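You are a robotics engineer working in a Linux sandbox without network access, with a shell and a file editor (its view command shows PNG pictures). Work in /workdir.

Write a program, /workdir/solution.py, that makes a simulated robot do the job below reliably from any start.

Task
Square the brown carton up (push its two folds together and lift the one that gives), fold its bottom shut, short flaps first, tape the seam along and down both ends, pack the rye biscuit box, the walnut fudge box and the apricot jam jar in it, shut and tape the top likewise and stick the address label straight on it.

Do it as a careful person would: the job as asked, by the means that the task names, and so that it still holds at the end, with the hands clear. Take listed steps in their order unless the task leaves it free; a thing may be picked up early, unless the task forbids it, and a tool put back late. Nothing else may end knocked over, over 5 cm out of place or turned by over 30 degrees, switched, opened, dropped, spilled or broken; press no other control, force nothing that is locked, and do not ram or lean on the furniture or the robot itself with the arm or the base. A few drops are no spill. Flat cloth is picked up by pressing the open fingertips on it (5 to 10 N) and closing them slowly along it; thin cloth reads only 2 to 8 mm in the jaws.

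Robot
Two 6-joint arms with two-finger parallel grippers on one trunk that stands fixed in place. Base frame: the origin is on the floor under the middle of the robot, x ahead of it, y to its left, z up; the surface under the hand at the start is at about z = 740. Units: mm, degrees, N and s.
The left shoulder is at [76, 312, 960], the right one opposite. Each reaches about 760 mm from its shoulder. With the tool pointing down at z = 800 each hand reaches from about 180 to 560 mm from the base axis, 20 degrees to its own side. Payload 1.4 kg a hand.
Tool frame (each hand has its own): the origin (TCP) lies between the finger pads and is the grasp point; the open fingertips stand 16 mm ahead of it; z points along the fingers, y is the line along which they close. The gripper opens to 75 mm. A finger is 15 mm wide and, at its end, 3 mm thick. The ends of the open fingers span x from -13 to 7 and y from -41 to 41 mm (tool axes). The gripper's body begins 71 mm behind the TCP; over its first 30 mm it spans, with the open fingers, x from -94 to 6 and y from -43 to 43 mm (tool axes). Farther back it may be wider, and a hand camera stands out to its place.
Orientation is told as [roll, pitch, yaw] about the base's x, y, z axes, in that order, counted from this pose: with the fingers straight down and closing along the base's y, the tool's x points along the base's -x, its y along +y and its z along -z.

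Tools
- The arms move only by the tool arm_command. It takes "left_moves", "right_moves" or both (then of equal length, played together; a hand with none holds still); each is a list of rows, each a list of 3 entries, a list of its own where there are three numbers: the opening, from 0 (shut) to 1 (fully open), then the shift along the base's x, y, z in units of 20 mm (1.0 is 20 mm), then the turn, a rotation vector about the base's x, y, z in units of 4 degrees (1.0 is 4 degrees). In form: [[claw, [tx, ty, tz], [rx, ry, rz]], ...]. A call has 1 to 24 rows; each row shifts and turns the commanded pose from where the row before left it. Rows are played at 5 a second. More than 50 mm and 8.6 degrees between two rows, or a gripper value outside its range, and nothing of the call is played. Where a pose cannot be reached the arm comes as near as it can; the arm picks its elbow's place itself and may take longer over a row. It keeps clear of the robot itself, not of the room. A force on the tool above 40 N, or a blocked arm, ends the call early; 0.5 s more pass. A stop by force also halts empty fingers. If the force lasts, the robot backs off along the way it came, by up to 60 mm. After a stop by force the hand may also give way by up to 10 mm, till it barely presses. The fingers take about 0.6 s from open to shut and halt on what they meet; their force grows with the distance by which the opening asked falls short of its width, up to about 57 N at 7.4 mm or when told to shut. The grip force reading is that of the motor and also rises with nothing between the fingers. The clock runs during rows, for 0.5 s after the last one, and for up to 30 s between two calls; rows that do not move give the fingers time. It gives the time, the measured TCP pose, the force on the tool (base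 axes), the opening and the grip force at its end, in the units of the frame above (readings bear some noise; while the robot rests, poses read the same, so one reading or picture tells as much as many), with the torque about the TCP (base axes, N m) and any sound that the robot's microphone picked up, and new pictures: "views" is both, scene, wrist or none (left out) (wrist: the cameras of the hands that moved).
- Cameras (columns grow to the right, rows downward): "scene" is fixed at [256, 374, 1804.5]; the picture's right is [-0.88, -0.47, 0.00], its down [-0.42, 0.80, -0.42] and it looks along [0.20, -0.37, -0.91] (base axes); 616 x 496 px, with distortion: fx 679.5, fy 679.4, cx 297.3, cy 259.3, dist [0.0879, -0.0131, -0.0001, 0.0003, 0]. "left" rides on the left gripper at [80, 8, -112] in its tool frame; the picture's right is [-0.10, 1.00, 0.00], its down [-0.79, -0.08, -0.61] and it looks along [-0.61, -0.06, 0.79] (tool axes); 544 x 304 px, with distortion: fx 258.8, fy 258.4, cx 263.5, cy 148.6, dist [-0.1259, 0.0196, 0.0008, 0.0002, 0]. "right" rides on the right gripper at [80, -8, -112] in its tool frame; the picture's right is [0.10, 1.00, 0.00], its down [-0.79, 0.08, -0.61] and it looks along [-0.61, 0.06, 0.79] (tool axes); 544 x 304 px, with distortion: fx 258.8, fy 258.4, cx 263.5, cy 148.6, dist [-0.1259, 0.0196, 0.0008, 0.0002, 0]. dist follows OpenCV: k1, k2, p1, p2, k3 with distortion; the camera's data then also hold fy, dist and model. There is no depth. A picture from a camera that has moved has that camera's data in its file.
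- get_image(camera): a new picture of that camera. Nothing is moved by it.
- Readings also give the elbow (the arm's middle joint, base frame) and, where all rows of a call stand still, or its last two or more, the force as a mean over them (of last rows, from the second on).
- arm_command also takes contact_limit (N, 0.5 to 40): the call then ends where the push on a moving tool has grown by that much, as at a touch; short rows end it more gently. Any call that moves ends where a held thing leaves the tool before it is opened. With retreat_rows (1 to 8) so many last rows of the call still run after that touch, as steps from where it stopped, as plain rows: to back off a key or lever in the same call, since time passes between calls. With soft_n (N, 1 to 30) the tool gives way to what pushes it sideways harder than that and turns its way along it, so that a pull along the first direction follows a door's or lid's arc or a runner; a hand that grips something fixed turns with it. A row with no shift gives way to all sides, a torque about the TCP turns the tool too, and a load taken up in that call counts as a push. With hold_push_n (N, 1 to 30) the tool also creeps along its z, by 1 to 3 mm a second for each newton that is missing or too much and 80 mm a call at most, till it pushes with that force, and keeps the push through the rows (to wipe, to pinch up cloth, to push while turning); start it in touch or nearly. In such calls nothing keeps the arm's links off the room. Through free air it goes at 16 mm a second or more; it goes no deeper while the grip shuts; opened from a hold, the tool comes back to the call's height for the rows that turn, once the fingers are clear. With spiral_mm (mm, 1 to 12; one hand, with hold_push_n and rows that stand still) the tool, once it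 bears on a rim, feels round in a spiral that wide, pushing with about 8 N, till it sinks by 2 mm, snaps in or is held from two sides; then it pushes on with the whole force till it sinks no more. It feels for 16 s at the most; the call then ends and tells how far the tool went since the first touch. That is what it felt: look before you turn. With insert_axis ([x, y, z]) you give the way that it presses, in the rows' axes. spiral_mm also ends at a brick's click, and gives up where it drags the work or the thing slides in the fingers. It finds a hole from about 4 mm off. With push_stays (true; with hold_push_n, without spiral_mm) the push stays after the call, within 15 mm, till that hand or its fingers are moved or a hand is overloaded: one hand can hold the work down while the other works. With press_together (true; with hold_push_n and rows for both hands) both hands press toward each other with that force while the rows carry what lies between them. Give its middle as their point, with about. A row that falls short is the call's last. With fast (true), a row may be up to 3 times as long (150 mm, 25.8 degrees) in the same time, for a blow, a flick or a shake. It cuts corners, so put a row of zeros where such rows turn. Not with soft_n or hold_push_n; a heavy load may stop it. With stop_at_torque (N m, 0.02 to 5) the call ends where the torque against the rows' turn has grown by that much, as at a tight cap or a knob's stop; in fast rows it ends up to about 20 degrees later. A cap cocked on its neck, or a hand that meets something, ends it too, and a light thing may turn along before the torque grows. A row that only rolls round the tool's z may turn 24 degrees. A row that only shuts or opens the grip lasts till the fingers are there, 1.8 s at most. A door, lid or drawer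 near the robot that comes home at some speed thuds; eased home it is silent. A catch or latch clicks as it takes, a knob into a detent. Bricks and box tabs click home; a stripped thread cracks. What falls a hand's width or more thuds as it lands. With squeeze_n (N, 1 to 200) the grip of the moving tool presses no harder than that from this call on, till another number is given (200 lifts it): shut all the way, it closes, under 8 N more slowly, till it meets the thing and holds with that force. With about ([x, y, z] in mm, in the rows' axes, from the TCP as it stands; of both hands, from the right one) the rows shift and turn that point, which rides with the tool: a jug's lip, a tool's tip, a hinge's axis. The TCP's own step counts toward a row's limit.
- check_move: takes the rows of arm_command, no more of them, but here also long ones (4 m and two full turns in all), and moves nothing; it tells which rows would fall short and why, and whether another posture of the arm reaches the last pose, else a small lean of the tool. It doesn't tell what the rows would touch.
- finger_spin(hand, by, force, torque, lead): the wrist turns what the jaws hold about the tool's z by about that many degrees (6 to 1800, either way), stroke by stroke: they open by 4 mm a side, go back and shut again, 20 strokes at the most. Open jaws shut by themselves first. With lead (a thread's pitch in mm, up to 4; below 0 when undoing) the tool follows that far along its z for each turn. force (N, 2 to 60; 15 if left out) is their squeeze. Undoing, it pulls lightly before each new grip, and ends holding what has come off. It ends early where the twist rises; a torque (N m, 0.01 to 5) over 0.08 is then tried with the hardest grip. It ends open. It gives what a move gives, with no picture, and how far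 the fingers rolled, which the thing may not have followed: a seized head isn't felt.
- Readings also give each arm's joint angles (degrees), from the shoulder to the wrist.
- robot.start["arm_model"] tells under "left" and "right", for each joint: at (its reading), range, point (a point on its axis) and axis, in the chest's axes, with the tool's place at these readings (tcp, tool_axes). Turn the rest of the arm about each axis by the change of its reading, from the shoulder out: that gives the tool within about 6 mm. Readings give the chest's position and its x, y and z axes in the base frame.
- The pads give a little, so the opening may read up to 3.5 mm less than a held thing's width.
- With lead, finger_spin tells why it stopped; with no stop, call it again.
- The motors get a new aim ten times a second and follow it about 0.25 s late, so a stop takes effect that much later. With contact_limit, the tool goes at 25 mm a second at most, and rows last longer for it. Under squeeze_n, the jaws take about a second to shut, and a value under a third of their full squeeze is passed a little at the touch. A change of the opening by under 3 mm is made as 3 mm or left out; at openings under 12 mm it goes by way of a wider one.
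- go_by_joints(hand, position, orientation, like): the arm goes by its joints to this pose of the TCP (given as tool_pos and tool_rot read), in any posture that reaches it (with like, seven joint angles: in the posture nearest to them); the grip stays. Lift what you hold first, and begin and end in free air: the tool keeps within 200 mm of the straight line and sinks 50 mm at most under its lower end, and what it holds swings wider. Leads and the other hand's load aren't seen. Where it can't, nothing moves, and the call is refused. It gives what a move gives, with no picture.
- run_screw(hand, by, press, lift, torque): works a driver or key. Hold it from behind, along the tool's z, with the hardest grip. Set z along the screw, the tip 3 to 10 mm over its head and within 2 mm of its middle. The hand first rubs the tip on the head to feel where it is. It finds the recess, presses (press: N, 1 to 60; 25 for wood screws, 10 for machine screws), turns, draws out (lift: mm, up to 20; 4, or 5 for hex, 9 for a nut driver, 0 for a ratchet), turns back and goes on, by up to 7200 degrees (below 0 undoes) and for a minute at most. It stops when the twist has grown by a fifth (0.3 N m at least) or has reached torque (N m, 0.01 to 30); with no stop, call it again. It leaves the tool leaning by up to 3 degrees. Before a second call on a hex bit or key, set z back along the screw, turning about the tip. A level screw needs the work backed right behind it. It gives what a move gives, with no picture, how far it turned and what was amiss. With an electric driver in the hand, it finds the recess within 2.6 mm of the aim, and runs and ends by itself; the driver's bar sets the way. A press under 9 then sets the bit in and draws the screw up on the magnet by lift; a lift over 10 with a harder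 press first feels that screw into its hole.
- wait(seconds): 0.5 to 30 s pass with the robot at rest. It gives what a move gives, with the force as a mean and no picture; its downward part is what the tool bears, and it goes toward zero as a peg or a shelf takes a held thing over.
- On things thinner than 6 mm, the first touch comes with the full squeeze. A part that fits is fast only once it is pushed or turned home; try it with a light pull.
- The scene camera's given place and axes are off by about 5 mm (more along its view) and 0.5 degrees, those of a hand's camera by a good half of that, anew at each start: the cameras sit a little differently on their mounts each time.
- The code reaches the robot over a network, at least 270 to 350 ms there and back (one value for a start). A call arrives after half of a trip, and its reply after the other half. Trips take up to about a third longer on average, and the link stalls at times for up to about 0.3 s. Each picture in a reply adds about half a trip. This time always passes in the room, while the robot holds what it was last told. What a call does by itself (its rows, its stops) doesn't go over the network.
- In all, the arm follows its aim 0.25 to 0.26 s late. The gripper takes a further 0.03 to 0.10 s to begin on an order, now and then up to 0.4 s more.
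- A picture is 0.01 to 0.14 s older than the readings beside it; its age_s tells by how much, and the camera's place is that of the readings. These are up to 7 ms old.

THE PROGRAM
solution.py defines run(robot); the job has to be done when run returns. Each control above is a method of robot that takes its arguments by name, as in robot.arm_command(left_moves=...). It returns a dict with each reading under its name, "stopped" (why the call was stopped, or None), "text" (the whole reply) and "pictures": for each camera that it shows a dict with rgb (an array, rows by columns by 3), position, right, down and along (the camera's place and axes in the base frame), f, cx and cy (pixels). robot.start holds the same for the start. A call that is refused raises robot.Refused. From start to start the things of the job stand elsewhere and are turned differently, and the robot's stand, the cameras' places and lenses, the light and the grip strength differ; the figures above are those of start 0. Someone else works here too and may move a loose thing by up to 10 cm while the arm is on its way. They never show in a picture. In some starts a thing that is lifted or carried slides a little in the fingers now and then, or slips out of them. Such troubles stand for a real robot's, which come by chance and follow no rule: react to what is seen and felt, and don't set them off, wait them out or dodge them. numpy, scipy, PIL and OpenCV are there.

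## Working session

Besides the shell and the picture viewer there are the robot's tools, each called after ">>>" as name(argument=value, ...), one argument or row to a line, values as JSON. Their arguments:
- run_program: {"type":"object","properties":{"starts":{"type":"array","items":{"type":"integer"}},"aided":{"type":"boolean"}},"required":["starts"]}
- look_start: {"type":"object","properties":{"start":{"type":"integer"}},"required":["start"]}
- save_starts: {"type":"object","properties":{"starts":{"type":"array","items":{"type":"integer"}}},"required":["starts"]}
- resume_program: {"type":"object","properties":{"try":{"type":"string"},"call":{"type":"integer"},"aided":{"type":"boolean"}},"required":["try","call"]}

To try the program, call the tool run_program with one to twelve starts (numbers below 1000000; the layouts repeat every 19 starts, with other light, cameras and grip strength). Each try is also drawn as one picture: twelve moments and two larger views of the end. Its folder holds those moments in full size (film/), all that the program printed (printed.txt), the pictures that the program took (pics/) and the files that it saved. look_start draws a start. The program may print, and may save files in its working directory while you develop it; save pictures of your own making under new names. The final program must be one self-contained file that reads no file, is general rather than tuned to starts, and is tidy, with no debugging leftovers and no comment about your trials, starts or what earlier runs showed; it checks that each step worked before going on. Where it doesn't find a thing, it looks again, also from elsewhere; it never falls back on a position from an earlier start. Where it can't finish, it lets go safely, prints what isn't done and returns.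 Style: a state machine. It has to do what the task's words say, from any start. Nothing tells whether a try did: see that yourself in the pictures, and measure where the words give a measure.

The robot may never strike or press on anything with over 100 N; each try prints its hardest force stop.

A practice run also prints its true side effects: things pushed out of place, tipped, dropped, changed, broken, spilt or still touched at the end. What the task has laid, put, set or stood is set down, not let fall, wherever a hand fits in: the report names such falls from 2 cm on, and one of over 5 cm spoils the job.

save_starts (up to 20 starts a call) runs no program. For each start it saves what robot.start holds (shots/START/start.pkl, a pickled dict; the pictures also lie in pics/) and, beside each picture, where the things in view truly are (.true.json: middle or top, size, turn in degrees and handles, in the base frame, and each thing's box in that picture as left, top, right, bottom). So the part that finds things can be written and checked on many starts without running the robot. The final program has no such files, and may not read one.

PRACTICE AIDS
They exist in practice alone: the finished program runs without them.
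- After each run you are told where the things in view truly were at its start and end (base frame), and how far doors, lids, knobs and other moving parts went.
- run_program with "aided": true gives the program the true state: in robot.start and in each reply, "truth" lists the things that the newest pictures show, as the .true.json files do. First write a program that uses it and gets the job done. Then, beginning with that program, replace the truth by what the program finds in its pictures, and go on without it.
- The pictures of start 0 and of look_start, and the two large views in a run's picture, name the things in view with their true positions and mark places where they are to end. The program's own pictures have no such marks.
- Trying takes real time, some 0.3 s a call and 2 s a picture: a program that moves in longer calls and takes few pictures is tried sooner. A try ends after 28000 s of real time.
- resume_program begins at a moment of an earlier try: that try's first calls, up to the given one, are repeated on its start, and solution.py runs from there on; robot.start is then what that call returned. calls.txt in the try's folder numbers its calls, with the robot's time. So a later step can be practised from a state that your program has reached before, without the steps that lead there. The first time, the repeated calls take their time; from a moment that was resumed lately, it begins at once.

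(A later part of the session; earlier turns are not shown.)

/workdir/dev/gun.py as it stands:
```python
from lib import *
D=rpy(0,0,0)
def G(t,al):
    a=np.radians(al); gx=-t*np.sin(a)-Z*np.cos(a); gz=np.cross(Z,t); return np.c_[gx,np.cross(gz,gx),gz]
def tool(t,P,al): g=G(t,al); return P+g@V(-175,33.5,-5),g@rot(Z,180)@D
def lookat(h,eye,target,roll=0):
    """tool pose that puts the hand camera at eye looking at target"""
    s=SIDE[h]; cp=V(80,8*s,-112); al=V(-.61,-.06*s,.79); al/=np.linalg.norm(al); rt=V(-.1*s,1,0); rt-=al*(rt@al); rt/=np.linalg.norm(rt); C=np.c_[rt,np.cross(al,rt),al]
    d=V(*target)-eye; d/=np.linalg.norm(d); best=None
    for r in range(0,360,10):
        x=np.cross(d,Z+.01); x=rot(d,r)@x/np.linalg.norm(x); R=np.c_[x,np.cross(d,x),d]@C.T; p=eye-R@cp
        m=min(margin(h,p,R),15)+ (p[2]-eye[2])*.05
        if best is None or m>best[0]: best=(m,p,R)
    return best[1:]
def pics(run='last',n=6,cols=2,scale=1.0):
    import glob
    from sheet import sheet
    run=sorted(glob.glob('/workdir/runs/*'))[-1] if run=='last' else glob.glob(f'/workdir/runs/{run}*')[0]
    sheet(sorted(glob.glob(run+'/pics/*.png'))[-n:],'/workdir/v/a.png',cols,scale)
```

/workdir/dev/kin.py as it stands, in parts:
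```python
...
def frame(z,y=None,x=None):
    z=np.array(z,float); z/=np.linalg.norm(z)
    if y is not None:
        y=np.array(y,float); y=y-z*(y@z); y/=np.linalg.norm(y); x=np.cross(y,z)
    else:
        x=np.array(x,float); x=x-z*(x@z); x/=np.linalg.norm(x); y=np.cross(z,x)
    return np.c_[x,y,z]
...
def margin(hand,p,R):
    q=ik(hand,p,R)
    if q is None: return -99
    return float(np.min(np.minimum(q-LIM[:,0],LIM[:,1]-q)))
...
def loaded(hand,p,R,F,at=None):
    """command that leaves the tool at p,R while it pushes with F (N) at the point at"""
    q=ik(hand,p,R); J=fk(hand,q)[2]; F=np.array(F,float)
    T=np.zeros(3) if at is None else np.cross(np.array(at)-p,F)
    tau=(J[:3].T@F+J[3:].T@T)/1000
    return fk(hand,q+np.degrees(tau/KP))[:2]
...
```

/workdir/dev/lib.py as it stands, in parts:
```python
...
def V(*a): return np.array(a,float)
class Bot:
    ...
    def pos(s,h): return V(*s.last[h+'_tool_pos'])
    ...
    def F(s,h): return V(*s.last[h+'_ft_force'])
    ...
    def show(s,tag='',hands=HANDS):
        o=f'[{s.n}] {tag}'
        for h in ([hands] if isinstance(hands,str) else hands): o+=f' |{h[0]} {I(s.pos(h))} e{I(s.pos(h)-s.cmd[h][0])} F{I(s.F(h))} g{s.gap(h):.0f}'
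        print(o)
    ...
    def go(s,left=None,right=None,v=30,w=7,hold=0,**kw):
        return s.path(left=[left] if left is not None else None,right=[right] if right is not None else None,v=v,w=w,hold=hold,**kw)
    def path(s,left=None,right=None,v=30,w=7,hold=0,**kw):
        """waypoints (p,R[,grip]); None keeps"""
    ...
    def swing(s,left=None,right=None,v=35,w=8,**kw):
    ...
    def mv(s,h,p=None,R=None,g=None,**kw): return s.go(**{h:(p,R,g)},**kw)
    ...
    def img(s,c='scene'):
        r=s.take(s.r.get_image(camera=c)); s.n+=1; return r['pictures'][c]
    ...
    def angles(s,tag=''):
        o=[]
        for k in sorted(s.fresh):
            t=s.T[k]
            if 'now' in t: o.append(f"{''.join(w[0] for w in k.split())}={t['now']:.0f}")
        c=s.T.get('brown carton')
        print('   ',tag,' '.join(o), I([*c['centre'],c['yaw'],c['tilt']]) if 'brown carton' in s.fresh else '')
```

>>> resume_program(
  try="020_start7",
  call=42,
  aided=true,
)

```text
start 7: the program ran to its end; ended at 113 s after 20 calls; force stops 0; side effects: parcel right is still touched; parcel left is still touched; picture: runs/030_start7/film.png
truly, at the start (base frame, mm): brown carton middle [359.0, 25.0, 742.0], turned -90.0 degrees; rye biscuit box middle [400.0, 240.0, 760.0], turned -90.0 degrees; brown carton inside top [312.0, 25.0, 818.0], turned -90.0 degrees; walnut fudge box middle [305.0, 212.0, 758.0], turned -80.0 degrees; apricot jam jar middle [495.0, 230.0, 765.0], turned -90.0 degrees; address label middle [485.0, -320.0, 815.0], turned -90.0 degrees; brown carton back wall middle [359.0, -125.0, 751.0], turned to 178.0 degrees (shut 90.0, open 0.0); brown carton back bottom flap middle [268.0, -125.0, 751.0], turned to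 0.0 degrees (shut 90.0, open 0.0); brown carton back top flap middle [451.0, -125.0, 751.0], turned to 0.0 degrees (shut 90.0, open 0.0); brown carton front bottom flap middle [268.0, 25.0, 742.0], turned to 0.0 degrees (shut 90.0, open 0.0); brown carton left wall middle [359.0, 50.0, 748.0], turned to 2.0 degrees (shut 90.0, open 0.0); brown carton left bottom flap middle [272.0, 50.0, 748.0], turned to 0.0 degrees (shut 90.0, open 0.0); brown carton left top flap middle [447.0, 50.0, 748.0], turned to 0.0 degrees (shut 90.0, open 0.0); brown carton front top flap middle [451.0, 25.0, 742.0], turned to 0.0 degrees (shut 90.0, open 0.0); label feeder middle [515.0, -320.0, 777.0], turned -90.0 degrees; red tape gun middle [386.0, -455.0, 769.0], turned 0.0 degrees
truly, at the end (base frame, mm): brown carton middle [357.0, -28.0, 742.0], turned -80.0 degrees; rye biscuit box middle [400.0, 240.0, 760.0], turned -90.0 degrees; walnut fudge box middle [304.0, 214.0, 758.0], turned -80.0 degrees; apricot jam jar middle [495.0, 230.0, 765.0], turned -90.0 degrees; address label middle [485.0, -320.0, 815.0], turned -90.0 degrees; brown carton left top flap middle [429.0, 72.0, 818.0], turned to 1.2 degrees (shut 90.0, open 0.0); brown carton right wall middle [376.0, -142.0, 817.0], turned to 79.3 degrees (shut 90.0, open 0.0); brown carton left wall middle [343.0, 59.0, 818.0], turned to 79.3 degrees (shut 90.0, open 0.0); brown carton right top flap middle [463.0, -128.0, 817.0], turned to -0.0 degrees (shut 90.0, open 0.0); brown carton back wall middle [362.0, -55.0, 893.0], turned to 100.7 degrees (shut 90.0, open 0.0); brown carton back top flap middle [452.0, -40.0, 893.0], turned to -0.0 degrees (shut 90.0, open 0.0); brown carton right bottom flap middle [290.0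, -157.0, 817.0], turned to 0.0 degrees (shut 90.0, open 0.0); brown carton back bottom flap middle [272.0, -70.0, 893.0], turned to 0.0 degrees (shut 90.0, open 0.0); brown carton left bottom flap middle [256.0, 44.0, 818.0], turned to 0.0 degrees (shut 90.0, open 0.0); brown carton front top flap middle [447.0, -13.0, 742.0], turned to 0.2 degrees (shut 90.0, open 0.0); label feeder middle [515.0, -320.0, 777.0], turned -90.0 degrees
truly, parts that move: brown carton back wall turns from 90 (shut) to 0 (open) degrees: 178 at the start, 96.2 to 178 on the way, 100.7 at the end; brown carton back bottom flap turns from 90 (shut) to 0 (open) degrees: 0 at the start, 0 to 0 on the way, 0 at the end; brown carton back top flap turns from 90 (shut) to 0 (open) degrees: 0 at the start, 0 to 0 on the way, -0 at the end; brown carton front bottom flap turns from 90 (shut) to 0 (open) degrees: 0 at the start, 0 to 0.2 on the way, 0.2 at the end; brown carton left wall turns from 90 (shut) to 0 (open) degrees: 2 at the start, 2 to 83.9 on the way, 79.3 at the end; brown carton left bottom flap turns from 90 (shut) to 0 (open) degrees: 0 at the start, 0 to 0 on the way, 0 at the end; brown carton left top flap turns from 90 (shut) to 0 (open) degrees: 0 at the start, 0 to 1.2 on the way, 1.2 at the end; brown carton front top flap turns from 90 (shut) to 0 (open) degrees: 0 at the start, 0 to 0.2 on the way, 0.2 at the end
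     bbf=0 btf=-0 bw=105 fbf=0 lbf=0 ltf=1 lw=75 rbf=0 rtf=-0 rw=75 (351,-108,742,-91,0)
[6] 108 |l (345,5,835) e(-3,2,1) F(-2,1,2) g72 |r (349,-253,827) e(1,-6,-7) F(1,-2,-2) g72
     bbf=0 btf=-0 bw=103 fbf=0 ftf=0 lbf=0 ltf=1 lw=77 rbf=0 rtf=-0 rw=77 (350,-101,742,-90,0)
[8] 104 |l (345,1,835) e(-3,3,1) F(0,1,2) g72 |r (349,-249,828) e(1,-7,-6) F(0,-2,-1) g72
     bbf=0 btf=-0 bw=98 fbf=0 ftf=0 lbf=0 ltf=1 lw=82 rbf=0 rtf=-0 rw=82 (347,-108,742,-88,0)
[10] 100 |l (348,-1,835) e(0,5,1) F(0,7,3) g72 |r (351,-247,828) e(3,-8,-5) F(1,-7,-2) g72
     bbf=0 btf=-0 bw=96 fbf=0 ftf=0 lbf=0 ltf=1 lw=84 rbf=0 rtf=-0 rw=84 (347,-111,742,-87,0)
[12] 10 |l (349,-2,844) e(1,4,0) F(0,5,0) g72 |r (351,-247,837) e(4,-8,-6) F(1,-7,-3) g72
     bbf=0 btf=-0 bw=99 fbf=0 ftf=0 lbf=0 ltf=1 lw=81 rbf=0 rtf=-0 rw=81 (348,-111,747,-87,3)
[14] 20 |l (348,-2,854) e(0,4,0) F(1,4,-3) g72 |r (351,-246,846) e(3,-8,-7) F(1,-2,-2) g72
     bbf=0 btf=-0 bw=101 fbf=0 ftf=0 lbf=0 ltf=1 lw=79 rbf=0 rtf=-0 rw=79 (347,-110,751,-87,5)
[16] 40 |l (347,-3,874) e(-1,3,0) F(1,0,-4) g72 |r (349,-244,866) e(1,-6,-7) F(0,-1,-4) g72
     bbf=0 btf=-0 bw=106 fbf=0 ftf=0 lbf=0 ltf=1 lw=74 rbf=0 rtf=-0 rw=74 (346,-109,759,-88,10)
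[18] 40 |l (347,-2,874) e(-1,3,0) F(-1,0,-2) g72 |r (349,-244,867) e(1,-6,-7) F(0,0,-2) g72
     bbf=0 btf=-0 bw=106 fbf=0 ftf=0 lbf=0 ltf=1 lw=74 rbf=0 rtf=-0 rw=74 (346,-109,759,-87,10)
[20]  |l (396,69,926) e(-1,3,0) F(-1,0,-1) g72 |r (397,-172,920) e(0,-6,-7) F(0,-1,-2) g72
     bbf=0 btf=-0 bw=101 ftf=0 lbf=0 ltf=1 lw=79 rbf=0 rtf=-0 rw=79 (357,-28,742,-80,0)
```

```bash
cd /workdir; cat > solution.py <<'E'
import sys; sys.path.insert(0,'/workdir/dev')
from gun import *
def run(robot):
    b=Bot(robot); b.verb=200; b.strict=False
    b.go(left=(V(359,90,830),D,0),right=(V(359,-150,830),D,0))
    b.mv('left',V(359,90,751),v=10); b.show()
    for name,R,g,d in (('flat',D,0,Y),('+x edge',rpy(0,-30,0),.5,Y),('-x edge',rpy(0,25,0),.5,Y),('back',rpy(30,0,0),0,X),('+x10',rpy(0,-10,0),.5,Y)):
        t=V(359,-150,752); p=lambda dz,s=0: t+V(0,0,dz)+d*s-R@V(0,0,16)
        b.mv('right',p(40),R,g); b.mv('right',p(12),v=8)
        out=[]
        for f in (0,12):
            def q(s): return loaded('right',p(12 if f==0 else 1,s),R,V(0,0,-f))
            b.mv('right',*q(0),v=5); b.mv('right',*q(-40),v=8); b.mv('right',*q(40),v=8); F1=b.F('right'); e1=b.pos('right')-b.cmd['right'][0]
            b.mv('right',*q(-40),v=8); F2=b.F('right'); e2=b.pos('right')-b.cmd['right'][0]
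            out.append(((F2-F1)@d/2,(F1[2]+F2[2])/2,(e2-e1)@d/2))
        print(name,np.array(out).ravel()); b.mv('right',p(40),R)
    b.img(); b.angles()
E
```

```text
(no output)
```

>>> run_program(
  starts=[7],
  aided=true,
)

```text
start 7: the program ran to its end; ended at 126 s after 58 calls; force stops 0; side effects: parcel left is still touched; picture: runs/031_start7/film.png
truly, at the start (base frame, mm): brown carton middle [359.0, 25.0, 742.0], turned -90.0 degrees; rye biscuit box middle [400.0, 240.0, 760.0], turned -90.0 degrees; brown carton inside top [312.0, 25.0, 818.0], turned -90.0 degrees; walnut fudge box middle [305.0, 212.0, 758.0], turned -80.0 degrees; apricot jam jar middle [495.0, 230.0, 765.0], turned -90.0 degrees; address label middle [485.0, -320.0, 815.0], turned -90.0 degrees; brown carton back wall middle [359.0, -125.0, 751.0], turned to 178.0 degrees (shut 90.0, open 0.0); brown carton back bottom flap middle [268.0, -125.0, 751.0], turned to 0.0 degrees (shut 90.0, open 0.0); brown carton back top flap middle [451.0, -125.0, 751.0], turned to 0.0 degrees (shut 90.0, open 0.0); brown carton front bottom flap middle [268.0, 25.0, 742.0], turned to 0.0 degrees (shut 90.0, open 0.0); brown carton left wall middle [359.0, 50.0, 748.0], turned to 2.0 degrees (shut 90.0, open 0.0); brown carton left bottom flap middle [272.0, 50.0, 748.0], turned to 0.0 degrees (shut 90.0, open 0.0); brown carton left top flap middle [447.0, 50.0, 748.0], turned to 0.0 degrees (shut 90.0, open 0.0); brown carton front top flap middle [451.0, 25.0, 742.0], turned to 0.0 degrees (shut 90.0, open 0.0); label feeder middle [515.0, -320.0, 777.0], turned -90.0 degrees; red tape gun middle [386.0, -455.0, 769.0], turned 0.0 degrees
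truly, at the end (base frame, mm): brown carton middle [357.0, 25.0, 742.0], turned -87.0 degrees; rye biscuit box middle [400.0, 240.0, 760.0], turned -90.0 degrees; brown carton inside top [310.0, 23.0, 818.0], turned -87.0 degrees; walnut fudge box middle [305.0, 212.0, 758.0], turned -80.0 degrees; apricot jam jar middle [495.0, 230.0, 765.0], turned -90.0 degrees; address label middle [485.0, -320.0, 815.0], turned -90.0 degrees; brown carton left wall middle [355.0, 50.0, 748.0], turned to 2.0 degrees (shut 90.0, open 0.0); brown carton back wall middle [364.0, -125.0, 751.0], turned to 178.0 degrees (shut 90.0, open 0.0); brown carton left top flap middle [443.0, 55.0, 748.0], turned to 0.0 degrees (shut 90.0, open 0.0); brown carton left bottom flap middle [268.0, 46.0, 748.0], turned to 0.0 degrees (shut 90.0, open 0.0); brown carton back bottom flap middle [273.0, -129.0, 751.0], turned to 0.0 degrees (shut 90.0, open 0.0); brown carton front top flap middle [448.0, 30.0, 742.0], turned to 0.1 degrees (shut 90.0, open 0.0); brown carton back top flap middle [456.0, -120.0, 751.0], turned to 0.0 degrees (shut 90.0, open 0.0); brown carton front bottom flap middle [265.0, 20.0, 742.0], turned to 0.1 degrees (shut 90.0, open 0.0); label feeder middle [515.0, -320.0, 777.0], turned -90.0 degrees; red tape gun middle [386.0, -455.0, 769.0], turned 0.0 degrees
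truly, parts that move: brown carton back wall turns from 90 (shut) to 0 (open) degrees: 178 at the start, 178 to 178 on the way, 178 at the end; brown carton back bottom flap turns from 90 (shut) to 0 (open) degrees: 0 at the start, 0 to 0 on the way, 0 at the end; brown carton back top flap turns from 90 (shut) to 0 (open) degrees: 0 at the start, 0 to 0 on the way, 0 at the end; brown carton front bottom flap turns from 90 (shut) to 0 (open) degrees: 0 at the start, 0 to 0.1 on the way, 0.1 at the end; brown carton left wall turns from 90 (shut) to 0 (open) degrees: 2 at the start, 2 to 2 on the way, 2 at the end; brown carton left bottom flap turns from 90 (shut) to 0 (open) degrees: 0 at the start, 0 to 0 on the way, 0 at the end; brown carton left top flap turns from 90 (shut) to 0 (open) degrees: 0 at the start, 0 to 0 on the way, 0 at the end; brown carton front top flap turns from 90 (shut) to 0 (open) degrees: 0 at the start, 0 to 0.1 on the way, 0.1 at the end
[2]  |l (359,89,761) e(0,-1,10) F(0,1,21) g0 |r (359,-148,831) e(0,2,1) F(0,0,1) g0
flat [ 1.6 -1.1 -0.2  6.8 10.4 23.5]
+x edge [ 1.4 -0.1 -0.7  8.4 26.1 30.9]
-x edge [ 1.9 -0.4  0.7  7.8 12.8 22.1]
back [ 2.9 -0.6 -0.4  7.3 17.8 33. ]
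+x10 [ 1.6  0.1 -0.2  9.2 14.6 29.2]
     bbf=0 btf=0 bw=178 fbf=0 ftf=0 lbf=0 ltf=0 lw=2 (357,25,742,-87,0)
```

```bash
cd /workdir; cat > dev/pinch.py <<'E'
from gun import *
def hold(H,az,a,sg,r=52):
    d=rot(Z,az)@X; u=-d*np.cos(np.radians(a))+Z*np.sin(np.radians(a))
    return H+u*r,frame(-u,x=sg*np.cross(Z,d))
if __name__=='__main__':
  for sg in (1,-1):
    for H,az,a,r in ((V(298,-139,893),0,45,100),(V(298,-139,893),0,45,52),(V(298,-139,893),0,60,52),(V(360,-100,893),0,35,100),(V(360,-100,893),0,35,52),(V(330,-100,1000),0,70,52),(V(330,-100,1000),60,70,52),(V(380,-80,977),60,70,52),(V(440,25,921),60,75,52),(V(440,25,921),60,90,52)):
        print(sg,H,az,a,r,ik('right',*hold(H,az,a,sg,r)))
E
cd dev; python3 pinch.py
```

```text
1 [ 298. -139.  893.] 0 45 100 [ 67.  -40.6 146.7  52.6 130.6 149. ]
1 [ 298. -139.  893.] 0 45 52 [ 54.4 -36.9 154.4  32.3 125.1 134.7]
1 [ 298. -139.  893.] 0 60 52 [ 42.2 -27.9 141.5  43.2 109.6 128.2]
1 [ 360. -100.  893.] 0 35 100 [ 62.3 -27.4 151.3  22.5 136.5 137.5]
1 [ 360. -100.  893.] 0 35 52 [ 52.2 -18.4 154.9   2.2 130.3 126.4]
1 [ 330. -100. 1000.] 0 70 52 [ 38.6  -7.9  99.1  72.9 102.3 126.9]
1 [ 330. -100. 1000.] 60 70 52 [22.7  1.3 90.5 72.1 78.  54.4]
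1 [380. -80. 977.] 60 70 52 [22.6 12.5 83.2 68.2 78.  54.3]
1 [440.  25. 921.] 60 75 52 [33.1 43.4 48.5 74.7 83.3 63.9]
1 [440.  25. 921.] 60 90 52 None
-1 [ 298. -139.  893.] 0 45 100 [ 76.4 -15.6 133.3  49.  133.4 -18.9]
-1 [ 298. -139.  893.] 0 45 52 [ 67.8 -12.2 139.7  31.8 130.9 -30. ]
-1 [ 298. -139.  893.] 0 60 52 [ 57.8  -9.3 128.6  43.6 115.  -36. ]
-1 [ 360. -100.  893.] 0 35 100 [ 71.5  -4.4 134.   25.9 141.  -30.3]
-1 [ 360. -100.  893.] 0 35 52 [ 63.6   1.1 137.3   9.2 137.2 -40.9]
-1 [ 330. -100. 1000.] 0 70 52 [ 51.3   6.5  84.6  76.  105.5 -40.4]
-1 [ 330. -100. 1000.] 60 70 52 [  39.    -8.7  100.    69.9   82.9 -109.9]
-1 [380. -80. 977.] 60 70 52 [  35.9    1.8   95.5   64.3   82.  -112.8]
-1 [440.  25. 921.] 60 75 52 [  43.5   32.8   66.1   66.7   85.8 -105.9]
-1 [440.  25. 921.] 60 90 52 None
```

```bash
cd /workdir; ls; ls dev; cat dev/kin.py; cat dev/lib.py
```

```text
dev
pics
runs
shots
solution.py
start0
v
__pycache__
cam.py
fitk.py
gs.py
gun.py
kin.py
lib.py
p.py
pinch.py
sheet.py
t.py
tab.py
tab2.py
turn.py
import numpy as np
from scipy.spatial.transform import Rotation as Rot
R0=np.diag([-1.,1,-1])
SIDE={'left':1,'right':-1}
LIM=np.array([[-148,173],[-88,118],[2,175],[-88,88],[2,178],[-118,118]],float)
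def rot(axis,deg):
    a=np.array(axis,float); return Rot.from_rotvec(a/np.linalg.norm(a)*np.radians(deg)).as_matrix()
X,Y,Z=np.eye(3)
def rpy(r,p,y): return Rot.from_euler('xyz',[r,p,y],degrees=True).as_matrix()@R0
def to_rpy(R): return Rot.from_matrix(R@R0.T).as_euler('xyz',degrees=True)
def frame(z,y=None,x=None):
    z=np.array(z,float); z/=np.linalg.norm(z)
    if y is not None:
        y=np.array(y,float); y=y-z*(y@z); y/=np.linalg.norm(y); x=np.cross(y,z)
    else:
        x=np.array(x,float); x=x-z*(x@z); x/=np.linalg.norm(x); y=np.cross(z,x)
    return np.c_[x,y,z]
FORE=np.hypot(245,60); FA=np.degrees(np.arctan2(60,245))
def ik(hand,p,R,pts=False):
    """six joint readings, or None"""
    s=SIDE[hand]; w=np.array(p,float)-166.3*R[:,2]-44*R[:,0]-[60,300*s,960]
    a=np.degrees(np.arctan2(w[1],w[0])); Rl=rot(Z,-a)@R; z=Rl[:,2]
    yaw=np.degrees(np.arcsin(np.clip(z[1],-1,1))); pit=np.degrees(np.arctan2(-z[2],z[0]))
    Q=(rot(Y,pit)@rot(Z,yaw)).T@Rl
    roll=np.degrees(np.arctan2(Q[2,1],Q[1,1]))
    r=np.hypot(w[0],w[1])-20-74*np.cos(np.radians(pit)); h=w[2]+74*np.sin(np.radians(pit))
    d=np.hypot(r,h)
    if d>264+FORE or d<20: return None
    A=np.degrees(np.arccos((264**2+d*d-FORE**2)/(2*264*d))); B=np.degrees(np.arccos((264**2+FORE**2-d*d)/(2*264*FORE)))
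    q2=90-np.degrees(np.arctan2(h,r))-A
    fp=q2+90-B+FA
    q3=90+fp-q2; q4=pit-fp
    q=np.array([-s*a,q2,q3,q4,90+s*yaw,-s*roll])
    if pts:
        u=rot(Z,a)@X; b=np.array([60,300*s,960.])
        e=b+u*(20+264*np.sin(np.radians(q2)))+Z*264*np.cos(np.radians(q2))
        return q,dict(sh=b+20*u,el=e,j4=b+u*(20+r)+Z*h,w=b+w)
    return q
def margin(hand,p,R):
    q=ik(hand,p,R)
    if q is None: return -99
    return float(np.min(np.minimum(q-LIM[:,0],LIM[:,1]-q)))
def fk(hand,q):
    """TCP, tool axes, Jacobian (mm per rad; rad per rad)"""
    s=SIDE[hand]; o=np.array([60,300*s,960.]); ax=[];pt=[]
    R=rot(Z,-s*q[0]); ax.append(-s*Z); pt.append(o)
    o=o+R@[20,0,0]; ax.append(R@Y); pt.append(o); R=R@rot(Y,q[1])
    o=o+R@[0,0,264]; ax.append(R@Y); pt.append(o); R=R@rot(Y,q[2]-90)
    o=o+R@[245,0,60]; ax.append(R@Y); pt.append(o); R=R@rot(Y,q[3])
    o=o+R@[74,0,0]; ax.append(s*R@Z); pt.append(o); R=R@rot(Z,s*(q[4]-90))
    ax.append(-s*R@X); pt.append(o); R=R@rot(X,-s*q[5])
    R=R@np.array([[0,0,1.],[0,1,0],[-1,0,0]]); p=o+R@[44,0,166.3]
    return p,R,np.array([np.r_[np.cross(a,p-c),a] for a,c in zip(ax,pt)]).T
KP=np.array([300,280,300,15,14,11.])
def loaded(hand,p,R,F,at=None):
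    """command that leaves the tool at p,R while it pushes with F (N) at the point at"""
    q=ik(hand,p,R); J=fk(hand,q)[2]; F=np.array(F,float)
    T=np.zeros(3) if at is None else np.cross(np.array(at)-p,F)
    tau=(J[:3].T@F+J[3:].T@T)/1000
    return fk(hand,q+np.degrees(tau/KP))[:2]
if __name__=='__main__':
    np.set_printoptions(precision=1,suppress=True)
    for h,p,r in (('right',[378.1,-429.1,893.8],(10,20.2,30)),('left',[325.0, 526.2, 957.2],(-20,-10,40))):
        a=fk(h,ik(h,p,rpy(*r))); print(a[0],to_rpy(a[1]))
import numpy as np, pickle, json, warnings; warnings.simplefilter("ignore")
from kin import *
np.set_printoptions(precision=1,suppress=True,linewidth=200)
HANDS=('left','right')
def rv(R): return np.degrees(Rot.from_matrix(R).as_rotvec())
def rm(v): return Rot.from_rotvec(np.radians(v)).as_matrix()
def I(v): return '('+','.join(str(int(round(x))) for x in v)+')'
def V(*a): return np.array(a,float)
class Bot:
    def __init__(s,robot):
        s.r=robot; s.last=robot.start; s.n=0; s.verb=70; s.strict=True; s.T={}; s.grip={}; s.cmd={}; s.pics={}
        s.take(robot.start)
        for h in HANDS: s.sync(h); s.grip[h]=1. if s.last[h+'_finger_gap']>70 else 0.
    def take(s,r):
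        if 'left_tool_pos' in r: s.last=r
        for t in r.get('truth') or []: s.T[t['name'].replace('brown carton ','')]=t
        s.fresh={t['name'].replace('brown carton ','') for t in r.get('truth') or []}
        s.pics.update(r.get('pictures') or {})
        return r
    def pos(s,h): return V(*s.last[h+'_tool_pos'])
    def ori(s,h): return rpy(*s.last[h+'_tool_rot'])
    def F(s,h): return V(*s.last[h+'_ft_force'])
    def gap(s,h): return s.last[h+'_finger_gap']
    def sync(s,h): s.cmd[h]=(s.pos(h),s.ori(h))
    def show(s,tag='',hands=HANDS):
        o=f'[{s.n}] {tag}'
        for h in ([hands] if isinstance(hands,str) else hands): o+=f' |{h[0]} {I(s.pos(h))} e{I(s.pos(h)-s.cmd[h][0])} F{I(s.F(h))} g{s.gap(h):.0f}'
        print(o)
    def rows(s,tr,**kw):
        """tr: hand -> list of (p,R,grip)"""
        n=max(len(v) for v in tr.values()); r=None
        for i in range(0,n,24):
            a={}
            for h,v in tr.items():
                v=v+[v[-1]]*(n-len(v)); rows=[]; p,R=s.cmd[h]
                for q,Q,g in v[i:i+24]:
                    rows.append([float(g),((q-p)/20).tolist(),(rv(Q@R.T)/4).tolist()]); p,R=q,Q
                    m=margin(h,q,Q)
                    if m<0: print('  LIMIT',h,q,to_rpy(Q),ik(h,q,Q)); raise SystemExit
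                a[h+'_moves']=rows; s.cmd[h]=(p,R); s.grip[h]=g
            r=s.take(s.r.arm_command(**a,**kw)); s.n+=1
            s.log(tr)
            odd=[l for l in r['text'].split('\n') if not l.startswith(('time_s','left_','right_','chest')) and 'joints allow' not in l and not l.startswith('stops so far')]
            if odd or r['stopped']: print(f'  [{s.n}] note',[l[:s.verb] for l in odd])
            if r['stopped']:
                for h in tr: s.sync(h)
                if s.strict and 'contact_limit' not in kw and 'stop_at_torque' not in kw:
                    s.show('STOP '+str(r['stopped'])[:150]); s.img(); raise SystemExit
                break
            for h in tr:
                if any(l.startswith(h+' hand out of reach') for l in odd): s.sync(h)
        return r
    def log(s,tr):
        with open('log.jsonl','a') as f:
            for h in HANDS:
                f.write(json.dumps(dict(n=s.n,h=h,moved=h in tr,stopped=bool(s.last['stopped']),cp=s.cmd[h][0].tolist(),cr=to_rpy(s.cmd[h][1]).tolist(),p=s.last[h+'_tool_pos'],r=s.last[h+'_tool_rot'],q=s.last[h+'_joint angles'],F=s.last[h+'_ft_force'],T=s.last[h+'_wrist_torque']))+'\n')
    def go(s,left=None,right=None,v=30,w=7,hold=0,**kw):
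        return s.path(left=[left] if left is not None else None,right=[right] if right is not None else None,v=v,w=w,hold=hold,**kw)
    def path(s,left=None,right=None,v=30,w=7,hold=0,**kw):
        """waypoints (p,R[,grip]); None keeps"""
        W={h:x for h,x in (('left',left),('right',right)) if x is not None}
        cur={h:(*s.cmd[h],s.grip[h]) for h in W}; tr={h:[] for h in W}
        for k in range(max(len(x) for x in W.values())):
            nx={}
            for h in W:
                t=tuple(W[h][min(k,len(W[h])-1)])+(None,None)
                nx[h]=tuple(cur[h][j] if t[j] is None else (np.array(t[j],float) if j<2 else t[j]) for j in range(3))
            n=max(1,*[int(np.ceil(max(np.linalg.norm(nx[h][0]-cur[h][0])/v,np.linalg.norm(rv(nx[h][1]@cur[h][1].T))/w)-1e-6)) for h in W])
            for h in W:
                d=rv(nx[h][1]@cur[h][1].T)
                for i in range(1,n+1): tr[h].append((cur[h][0]+(nx[h][0]-cur[h][0])*i/n,rm(d*i/n)@cur[h][1],nx[h][2]))
            cur=nx
        for h in W: tr[h]+=[tr[h][-1]]*hold
        return s.rows(tr,**kw)
    def swing(s,left=None,right=None,v=35,w=8,**kw):
        W={h:x for h,x in (('left',left),('right',right)) if x is not None}
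        q={h:(ik(h,*s.cmd[h]),ik(h,*W[h][:2])) for h in W}
        for h in W:
            if margin(h,*W[h][:2])<0: print('swing LIMIT',h,q[h][1]); raise SystemExit
        n=1
        while True:
            tr={h:[fk(h,a+(c-a)*i/n)[:2] for i in range(n+1)] for h,(a,c) in q.items()}
            k=max(max(np.linalg.norm(B[0]-A[0])/v,np.linalg.norm(rv(B[1]@A[1].T))/w) for h in W for A,B in zip(tr[h],tr[h][1:]))
            if k<=1: break
            n=max(n+1,int(n*k))
        return s.rows({h:[(*x,W[h][2] if len(W[h])>2 else s.grip[h]) for x in tr[h][1:]] for h in W},**kw)
    def mv(s,h,p=None,R=None,g=None,**kw): return s.go(**{h:(p,R,g)},**kw)
    def by(s,h,d,**kw): return s.mv(h,s.cmd[h][0]+d,**kw)
    def jaw(s,h,g,**kw): return s.mv(h,g=g,hold=2,**kw)
    def img(s,c='scene'):
        r=s.take(s.r.get_image(camera=c)); s.n+=1; return r['pictures'][c]
    def wait(s,t): r=s.take(s.r.wait(seconds=t)); s.n+=1; return r
    def joints(s,h,p,R,**kw):
        r=s.take(s.r.go_by_joints(hand=h,position=[float(x) for x in p],orientation=to_rpy(R).tolist(),**kw)); s.n+=1; s.cmd[h]=(np.array(p,float),R); return r
    def angles(s,tag=''):
        o=[]
        for k in sorted(s.fresh):
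            t=s.T[k]
            if 'now' in t: o.append(f"{''.join(w[0] for w in k.split())}={t['now']:.0f}")
        c=s.T.get('brown carton')
        print('   ',tag,' '.join(o), I([*c['centre'],c['yaw'],c['tilt']]) if 'brown carton' in s.fresh else '')
```

```bash
cd /workdir; cat dev/pinch.py; cat dev/gun.py; cat dev/p.py; cat dev/sheet.py; cat solution.py; ls runs
```

```text
from gun import *
def hold(H,az,a,sg,r=52):
    d=rot(Z,az)@X; u=-d*np.cos(np.radians(a))+Z*np.sin(np.radians(a))
    return H+u*r,frame(-u,x=sg*np.cross(Z,d))
if __name__=='__main__':
  for sg in (1,-1):
    for H,az,a,r in ((V(298,-139,893),0,45,100),(V(298,-139,893),0,45,52),(V(298,-139,893),0,60,52),(V(360,-100,893),0,35,100),(V(360,-100,893),0,35,52),(V(330,-100,1000),0,70,52),(V(330,-100,1000),60,70,52),(V(380,-80,977),60,70,52),(V(440,25,921),60,75,52),(V(440,25,921),60,90,52)):
        print(sg,H,az,a,r,ik('right',*hold(H,az,a,sg,r)))
from lib import *
D=rpy(0,0,0)
def G(t,al):
    a=np.radians(al); gx=-t*np.sin(a)-Z*np.cos(a); gz=np.cross(Z,t); return np.c_[gx,np.cross(gz,gx),gz]
def tool(t,P,al): g=G(t,al); return P+g@V(-175,33.5,-5),g@rot(Z,180)@D
def lookat(h,eye,target,roll=0):
    """tool pose that puts the hand camera at eye looking at target"""
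    s=SIDE[h]; cp=V(80,8*s,-112); al=V(-.61,-.06*s,.79); al/=np.linalg.norm(al); rt=V(-.1*s,1,0); rt-=al*(rt@al); rt/=np.linalg.norm(rt); C=np.c_[rt,np.cross(al,rt),al]
    d=V(*target)-eye; d/=np.linalg.norm(d); best=None
    for r in range(0,360,10):
        x=np.cross(d,Z+.01); x=rot(d,r)@x/np.linalg.norm(x); R=np.c_[x,np.cross(d,x),d]@C.T; p=eye-R@cp
        m=min(margin(h,p,R),15)+ (p[2]-eye[2])*.05
        if best is None or m>best[0]: best=(m,p,R)
    return best[1:]
def pics(run='last',n=6,cols=2,scale=1.0):
    import glob
    from sheet import sheet
    run=sorted(glob.glob('/workdir/runs/*'))[-1] if run=='last' else glob.glob(f'/workdir/runs/{run}*')[0]
    sheet(sorted(glob.glob(run+'/pics/*.png'))[-n:],'/workdir/v/a.png',cols,scale)
import sys; from gun import pics
pics('last',int(sys.argv[1]),int(sys.argv[2]),float(sys.argv[3]))
import sys,glob,os
from PIL import Image,ImageDraw
def sheet(files,out,cols=3,scale=1.0,crop=None):
    ims=[Image.open(f).convert('RGB') for f in files]
    if crop: ims=[i.crop(crop) for i in ims]
    ims=[i.resize((int(i.width*scale),int(i.height*scale)),Image.LANCZOS) for i in ims]
    w=max(i.width for i in ims)
    rows=[ims[i:i+cols] for i in range(0,len(ims),cols)]
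    W=Image.new('RGB',(w*min(cols,len(ims)),sum(max(i.height for i in r) for r in rows))); y=0;k=0
    for r in rows:
        for j,i in enumerate(r):
            W.paste(i,(j*w,y)); ImageDraw.Draw(W).text((j*w+3,y+3),os.path.basename(files[k]),fill=(255,255,0)); k+=1
        y+=max(i.height for i in r)
    W.save(out)
if __name__=='__main__':
    # sheet.py run pattern cols scale [crop]
    run=sys.argv[1]
    run=sorted(glob.glob('/workdir/runs/*'))[-1] if run=='last' else glob.glob(f'/workdir/runs/{run}*')[0]
    fs=[]
    for p in sys.argv[2].split(','): fs+=sorted(glob.glob(f'{run}/pics/{p}.png') if '/' not in p else glob.glob(f'{run}/{p}.png'))
    sheet(fs,'/workdir/v/a.png',int(sys.argv[3]),float(sys.argv[4]),tuple(map(int,sys.argv[5].split(','))) if len(sys.argv)>5 else None)
    print(run,len(fs))
import sys; sys.path.insert(0,'/workdir/dev')
from gun import *
def run(robot):
    b=Bot(robot); b.verb=200; b.strict=False
    b.go(left=(V(359,90,830),D,0),right=(V(359,-150,830),D,0))
    b.mv('left',V(359,90,751),v=10); b.show()
    for name,R,g,d in (('flat',D,0,Y),('+x edge',rpy(0,-30,0),.5,Y),('-x edge',rpy(0,25,0),.5,Y),('back',rpy(30,0,0),0,X),('+x10',rpy(0,-10,0),.5,Y)):
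        t=V(359,-150,752); p=lambda dz,s=0: t+V(0,0,dz)+d*s-R@V(0,0,16)
        b.mv('right',p(40),R,g); b.mv('right',p(12),v=8)
        out=[]
        for f in (0,12):
            def q(s): return loaded('right',p(12 if f==0 else 1,s),R,V(0,0,-f))
            b.mv('right',*q(0),v=5); b.mv('right',*q(-40),v=8); b.mv('right',*q(40),v=8); F1=b.F('right'); e1=b.pos('right')-b.cmd['right'][0]
            b.mv('right',*q(-40),v=8); F2=b.F('right'); e2=b.pos('right')-b.cmd['right'][0]
            out.append(((F2-F1)@d/2,(F1[2]+F2[2])/2,(e2-e1)@d/2))
        print(name,np.array(out).ravel()); b.mv('right',p(40),R)
    b.img(); b.angles()
002_start7
003_start7
004_start7
005_start7
006_start7
007_start7
008_start7
009_start7
010_start7
011_start7
012_start7
013_start7
014_start7
015_start7
016_start7
017_start7
018_start7
019_start7
020_start7
021_start7
022_start7
023_start7
024_start7
025_start7
026_start7
027_start7
028_start7
029_start7
030_start7
031_start7
```

View /workdir/start0/pics/000_scene.png

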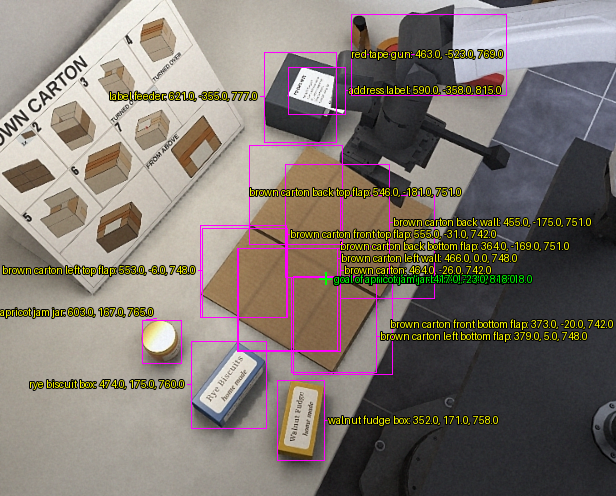

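```bash
cd /workdir; ls runs/020_start7 runs/020_start7/film runs/020_start7/pics; cat runs/020_start7/calls.txt | cut -c1-150 | tail -20; cat shots/7/pics/*scene.true.json | head -c 5000
```

```text
runs/020_start7:
calls.txt
film
film.png
log.jsonl
pics
printed.txt
solution.py

runs/020_start7/film:
00_44s.png
01_55s.png
02_66s.png
03_76s.png
04_84s.png
05_93s.png
06_101s.png
07_115s.png
08_136s.png
09_144s.png
10_166s.png
11_175s.png

runs/020_start7/pics:
046_scene.json
046_scene.png
047_scene.json
047_scene.png
049_scene.json
049_scene.png
053_scene.json
053_scene.png
056_scene.json
056_scene.png
060_scene.json
060_scene.png
064_scene.json
064_scene.png
067_scene.json
067_scene.png
071_scene.json
071_scene.png
077_scene.json
077_scene.png
079_scene.json
079_scene.png
082_scene.json
082_scene.png
085_scene.json
085_scene.png
087_scene.json
087_scene.png
49 106.6 s wait
50 107.0 s get_image
51 109.2 s arm_command
52 114.7 s arm_command
53 115.1 s get_image
54 136.1 s wait
55 141.8 s arm_command
56 143.4 s arm_command
57 143.8 s get_image
58 149.8 s wait
59 150.2 s get_image
60 152.2 s arm_command
61 157.7 s arm_command
62 158.0 s get_image
63 163.9 s arm_command
64 165.6 s arm_command
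65 165.9 s get_image
66 172.0 s wait
67 172.3 s get_image
68 174.4 s arm_command
{"time_s": 0.0, "things": [{"name": "brown carton", "centre": [359.0, 25.0, 742.0], "size": [200.0, 106.0, 4.0], "yaw": -90.0, "tilt": 0, "foot_top_z": [740.0, 743.0]}, {"name": "rye biscuit box", "centre": [400.0, 240.0, 760.0], "size": [115.0, 55.0, 40.0], "yaw": -90.0, "tilt": 0, "foot_top_z": [740.0, 780.0], "box": [128, 260, 204, 307]}, {"name": "brown carton inside", "top": [312.0, 25.0, 818.0], "size": [188.0, 138.0], "yaw": -90.0}, {"name": "walnut fudge box", "centre": [305.0, 212.0, 758.0], "size": [105.0, 52.0, 36.0], "yaw": -80.0, "tilt": 0, "foot_top_z": [740.0, 776.0], "box": [155, 306, 229, 363]}, {"name": "apricot jam jar", "centre": [495.0, 230.0, 765.0], "size": [54.0, 54.0, 50.0], "yaw": -90.0, "tilt": 0, "foot_top_z": [740.0, 790.0]}, {"name": "address label", "centre": [485.0, -320.0, 815.0], "size": [70.0, 105.0, 0.0], "yaw": -90.0, "tilt": 0, "foot_top_z": [814.0, 816.0], "box": [458, 181, 469, 187]}, {"name": "brown carton back wall", "centre": [359.0, -125.0, 751.0], "moves": "turns", "axis": [-1.0, 0.0, 0.0], "pivot": [360.0, -225.0, 749.0], "now": 178.0, "shut_open": [90.0, 0.0], "box": [313, 226, 432, 302]}, {"name": "brown carton back bottom flap", "centre": [268.0, -125.0, 751.0], "handles": [[238.0, -157.0, 751.0]], "moves": "turns", "axis": [0.0, -1.0, 0.0], "pivot": [306.0, -125.0, 751.0], "now": 0.0, "shut_open": [90.0, 0.0], "box": [332, 277, 455, 344]}, {"name": "brown carton back top flap", "centre": [451.0, -125.0, 751.0], "handles": [[481.0, -125.0, 751.0]], "moves": "turns", "axis": [0.0, 1.0, 0.0], "pivot": [413.0, -125.0, 751.0], "now": 0.0, "shut_open": [90.0, 0.0], "box": [305, 197, 387, 244]}, {"name": "brown carton front bottom flap", "centre": [268.0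, 25.0, 742.0], "handles": [[238.0, 57.0, 742.0]], "moves": "turns", "axis": [0.0, 1.0, 0.0], "pivot": [306.0, 25.0, 742.0], "now": 0.0, "shut_open": [90.0, 0.0], "box": [255, 302, 368, 366]}, {"name": "brown carton left wall", "centre": [359.0, 50.0, 748.0], "moves": "turns", "axis": [-1.0, 0.0, 0.0], "pivot": [359.0, -25.0, 749.0], "now": 2.0, "shut_open": [90.0, 0.0], "box": [232, 246, 328, 321]}, {"name": "brown carton left bottom flap", "centre": [272.0, 50.0, 748.0], "handles": [[242.0, 26.0, 749.0]], "moves": "turns", "axis": [0.0, -1.0, 0.03], "pivot": [310.0, 50.0, 748.0], "now": 0.0, "shut_open": [90.0, 0.0], "box": [245, 299, 339, 364]}, {"name": "brown carton left top flap", "centre": [447.0, 50.0, 748.0], "handles": [[477.0, 50.0, 748.0]], "moves": "turns", "axis": [0.0, 1.0, -0.03], "pivot": [409.0, 50.0, 748.0], "now": 0.0, "shut_open": [90.0, 0.0], "box": [224, 208, 313, 267]}, {"name": "brown carton front top flap", "centre": [451.0, 25.0, 742.0], "handles": [[481.0, 25.0, 742.0]], "moves": "turns", "axis": [0.0, -1.0, 0.0], "pivot": [413.0, 25.0, 742.0], "now": 0.0, "shut_open": [90.0, 0.0], "box": [224, 208, 315, 246]}, {"name": "label feeder", "centre": [515.0, -320.0, 777.0], "size": [120.0, 118.0, 75.0], "yaw": -90.0, "tilt": 0, "foot_top_z": [740.0, 815.0], "box": [436, 174, 459, 188]}, {"name": "red tape gun", "centre": [386.0, -455.0, 769.0], "size": [307.0, 125.0, 58.0], "yaw": 0.0, "tilt": 0, "foot_top_z": [740.0, 798.0], "handles": [[292.0, -472.0, 769.0]], "box": [536, 110, 599, 278]}]}
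```

```bash
cd /workdir; cat > solution.py <<'E'
import sys; sys.path.insert(0,'/workdir/dev')
from pinch import *
def run(robot):
    b=Bot(robot); b.verb=200
    b.show(); b.img(); b.angles()
    H=V(298,-139,893)
    b.by('right',V(0,-25,10),v=10); b.by('right',V(0,0,80))
    p,R=hold(H,0,45,-1)
    b.swing(right=(V(215,-139,975),R,1)) if margin('right',V(215,-139,975),R)>0 else print(ik('right',V(215,-139,975),R))
    b.mv('right',V(222,-139,918)); b.img(); b.angles()
    b.mv('right',V(245,-139,895),v=10); b.mv('right',p,v=10); b.img(); b.angles()
    b.mv('right',g=.5); b.mv('right',g=.25); b.jaw('right',0); b.show(); b.img(); b.angles()
    b.mv('right',*hold(V(320,-120,950),0,60,-1),v=15); b.img(); b.angles()
    b.mv('right',*hold(V(330,-100,1010),0,70,-1),v=15); b.img(); b.angles(); b.show()
    print(b.T['brown carton'],b.T['back bottom flap'])
E
```

```text
(no output)
```

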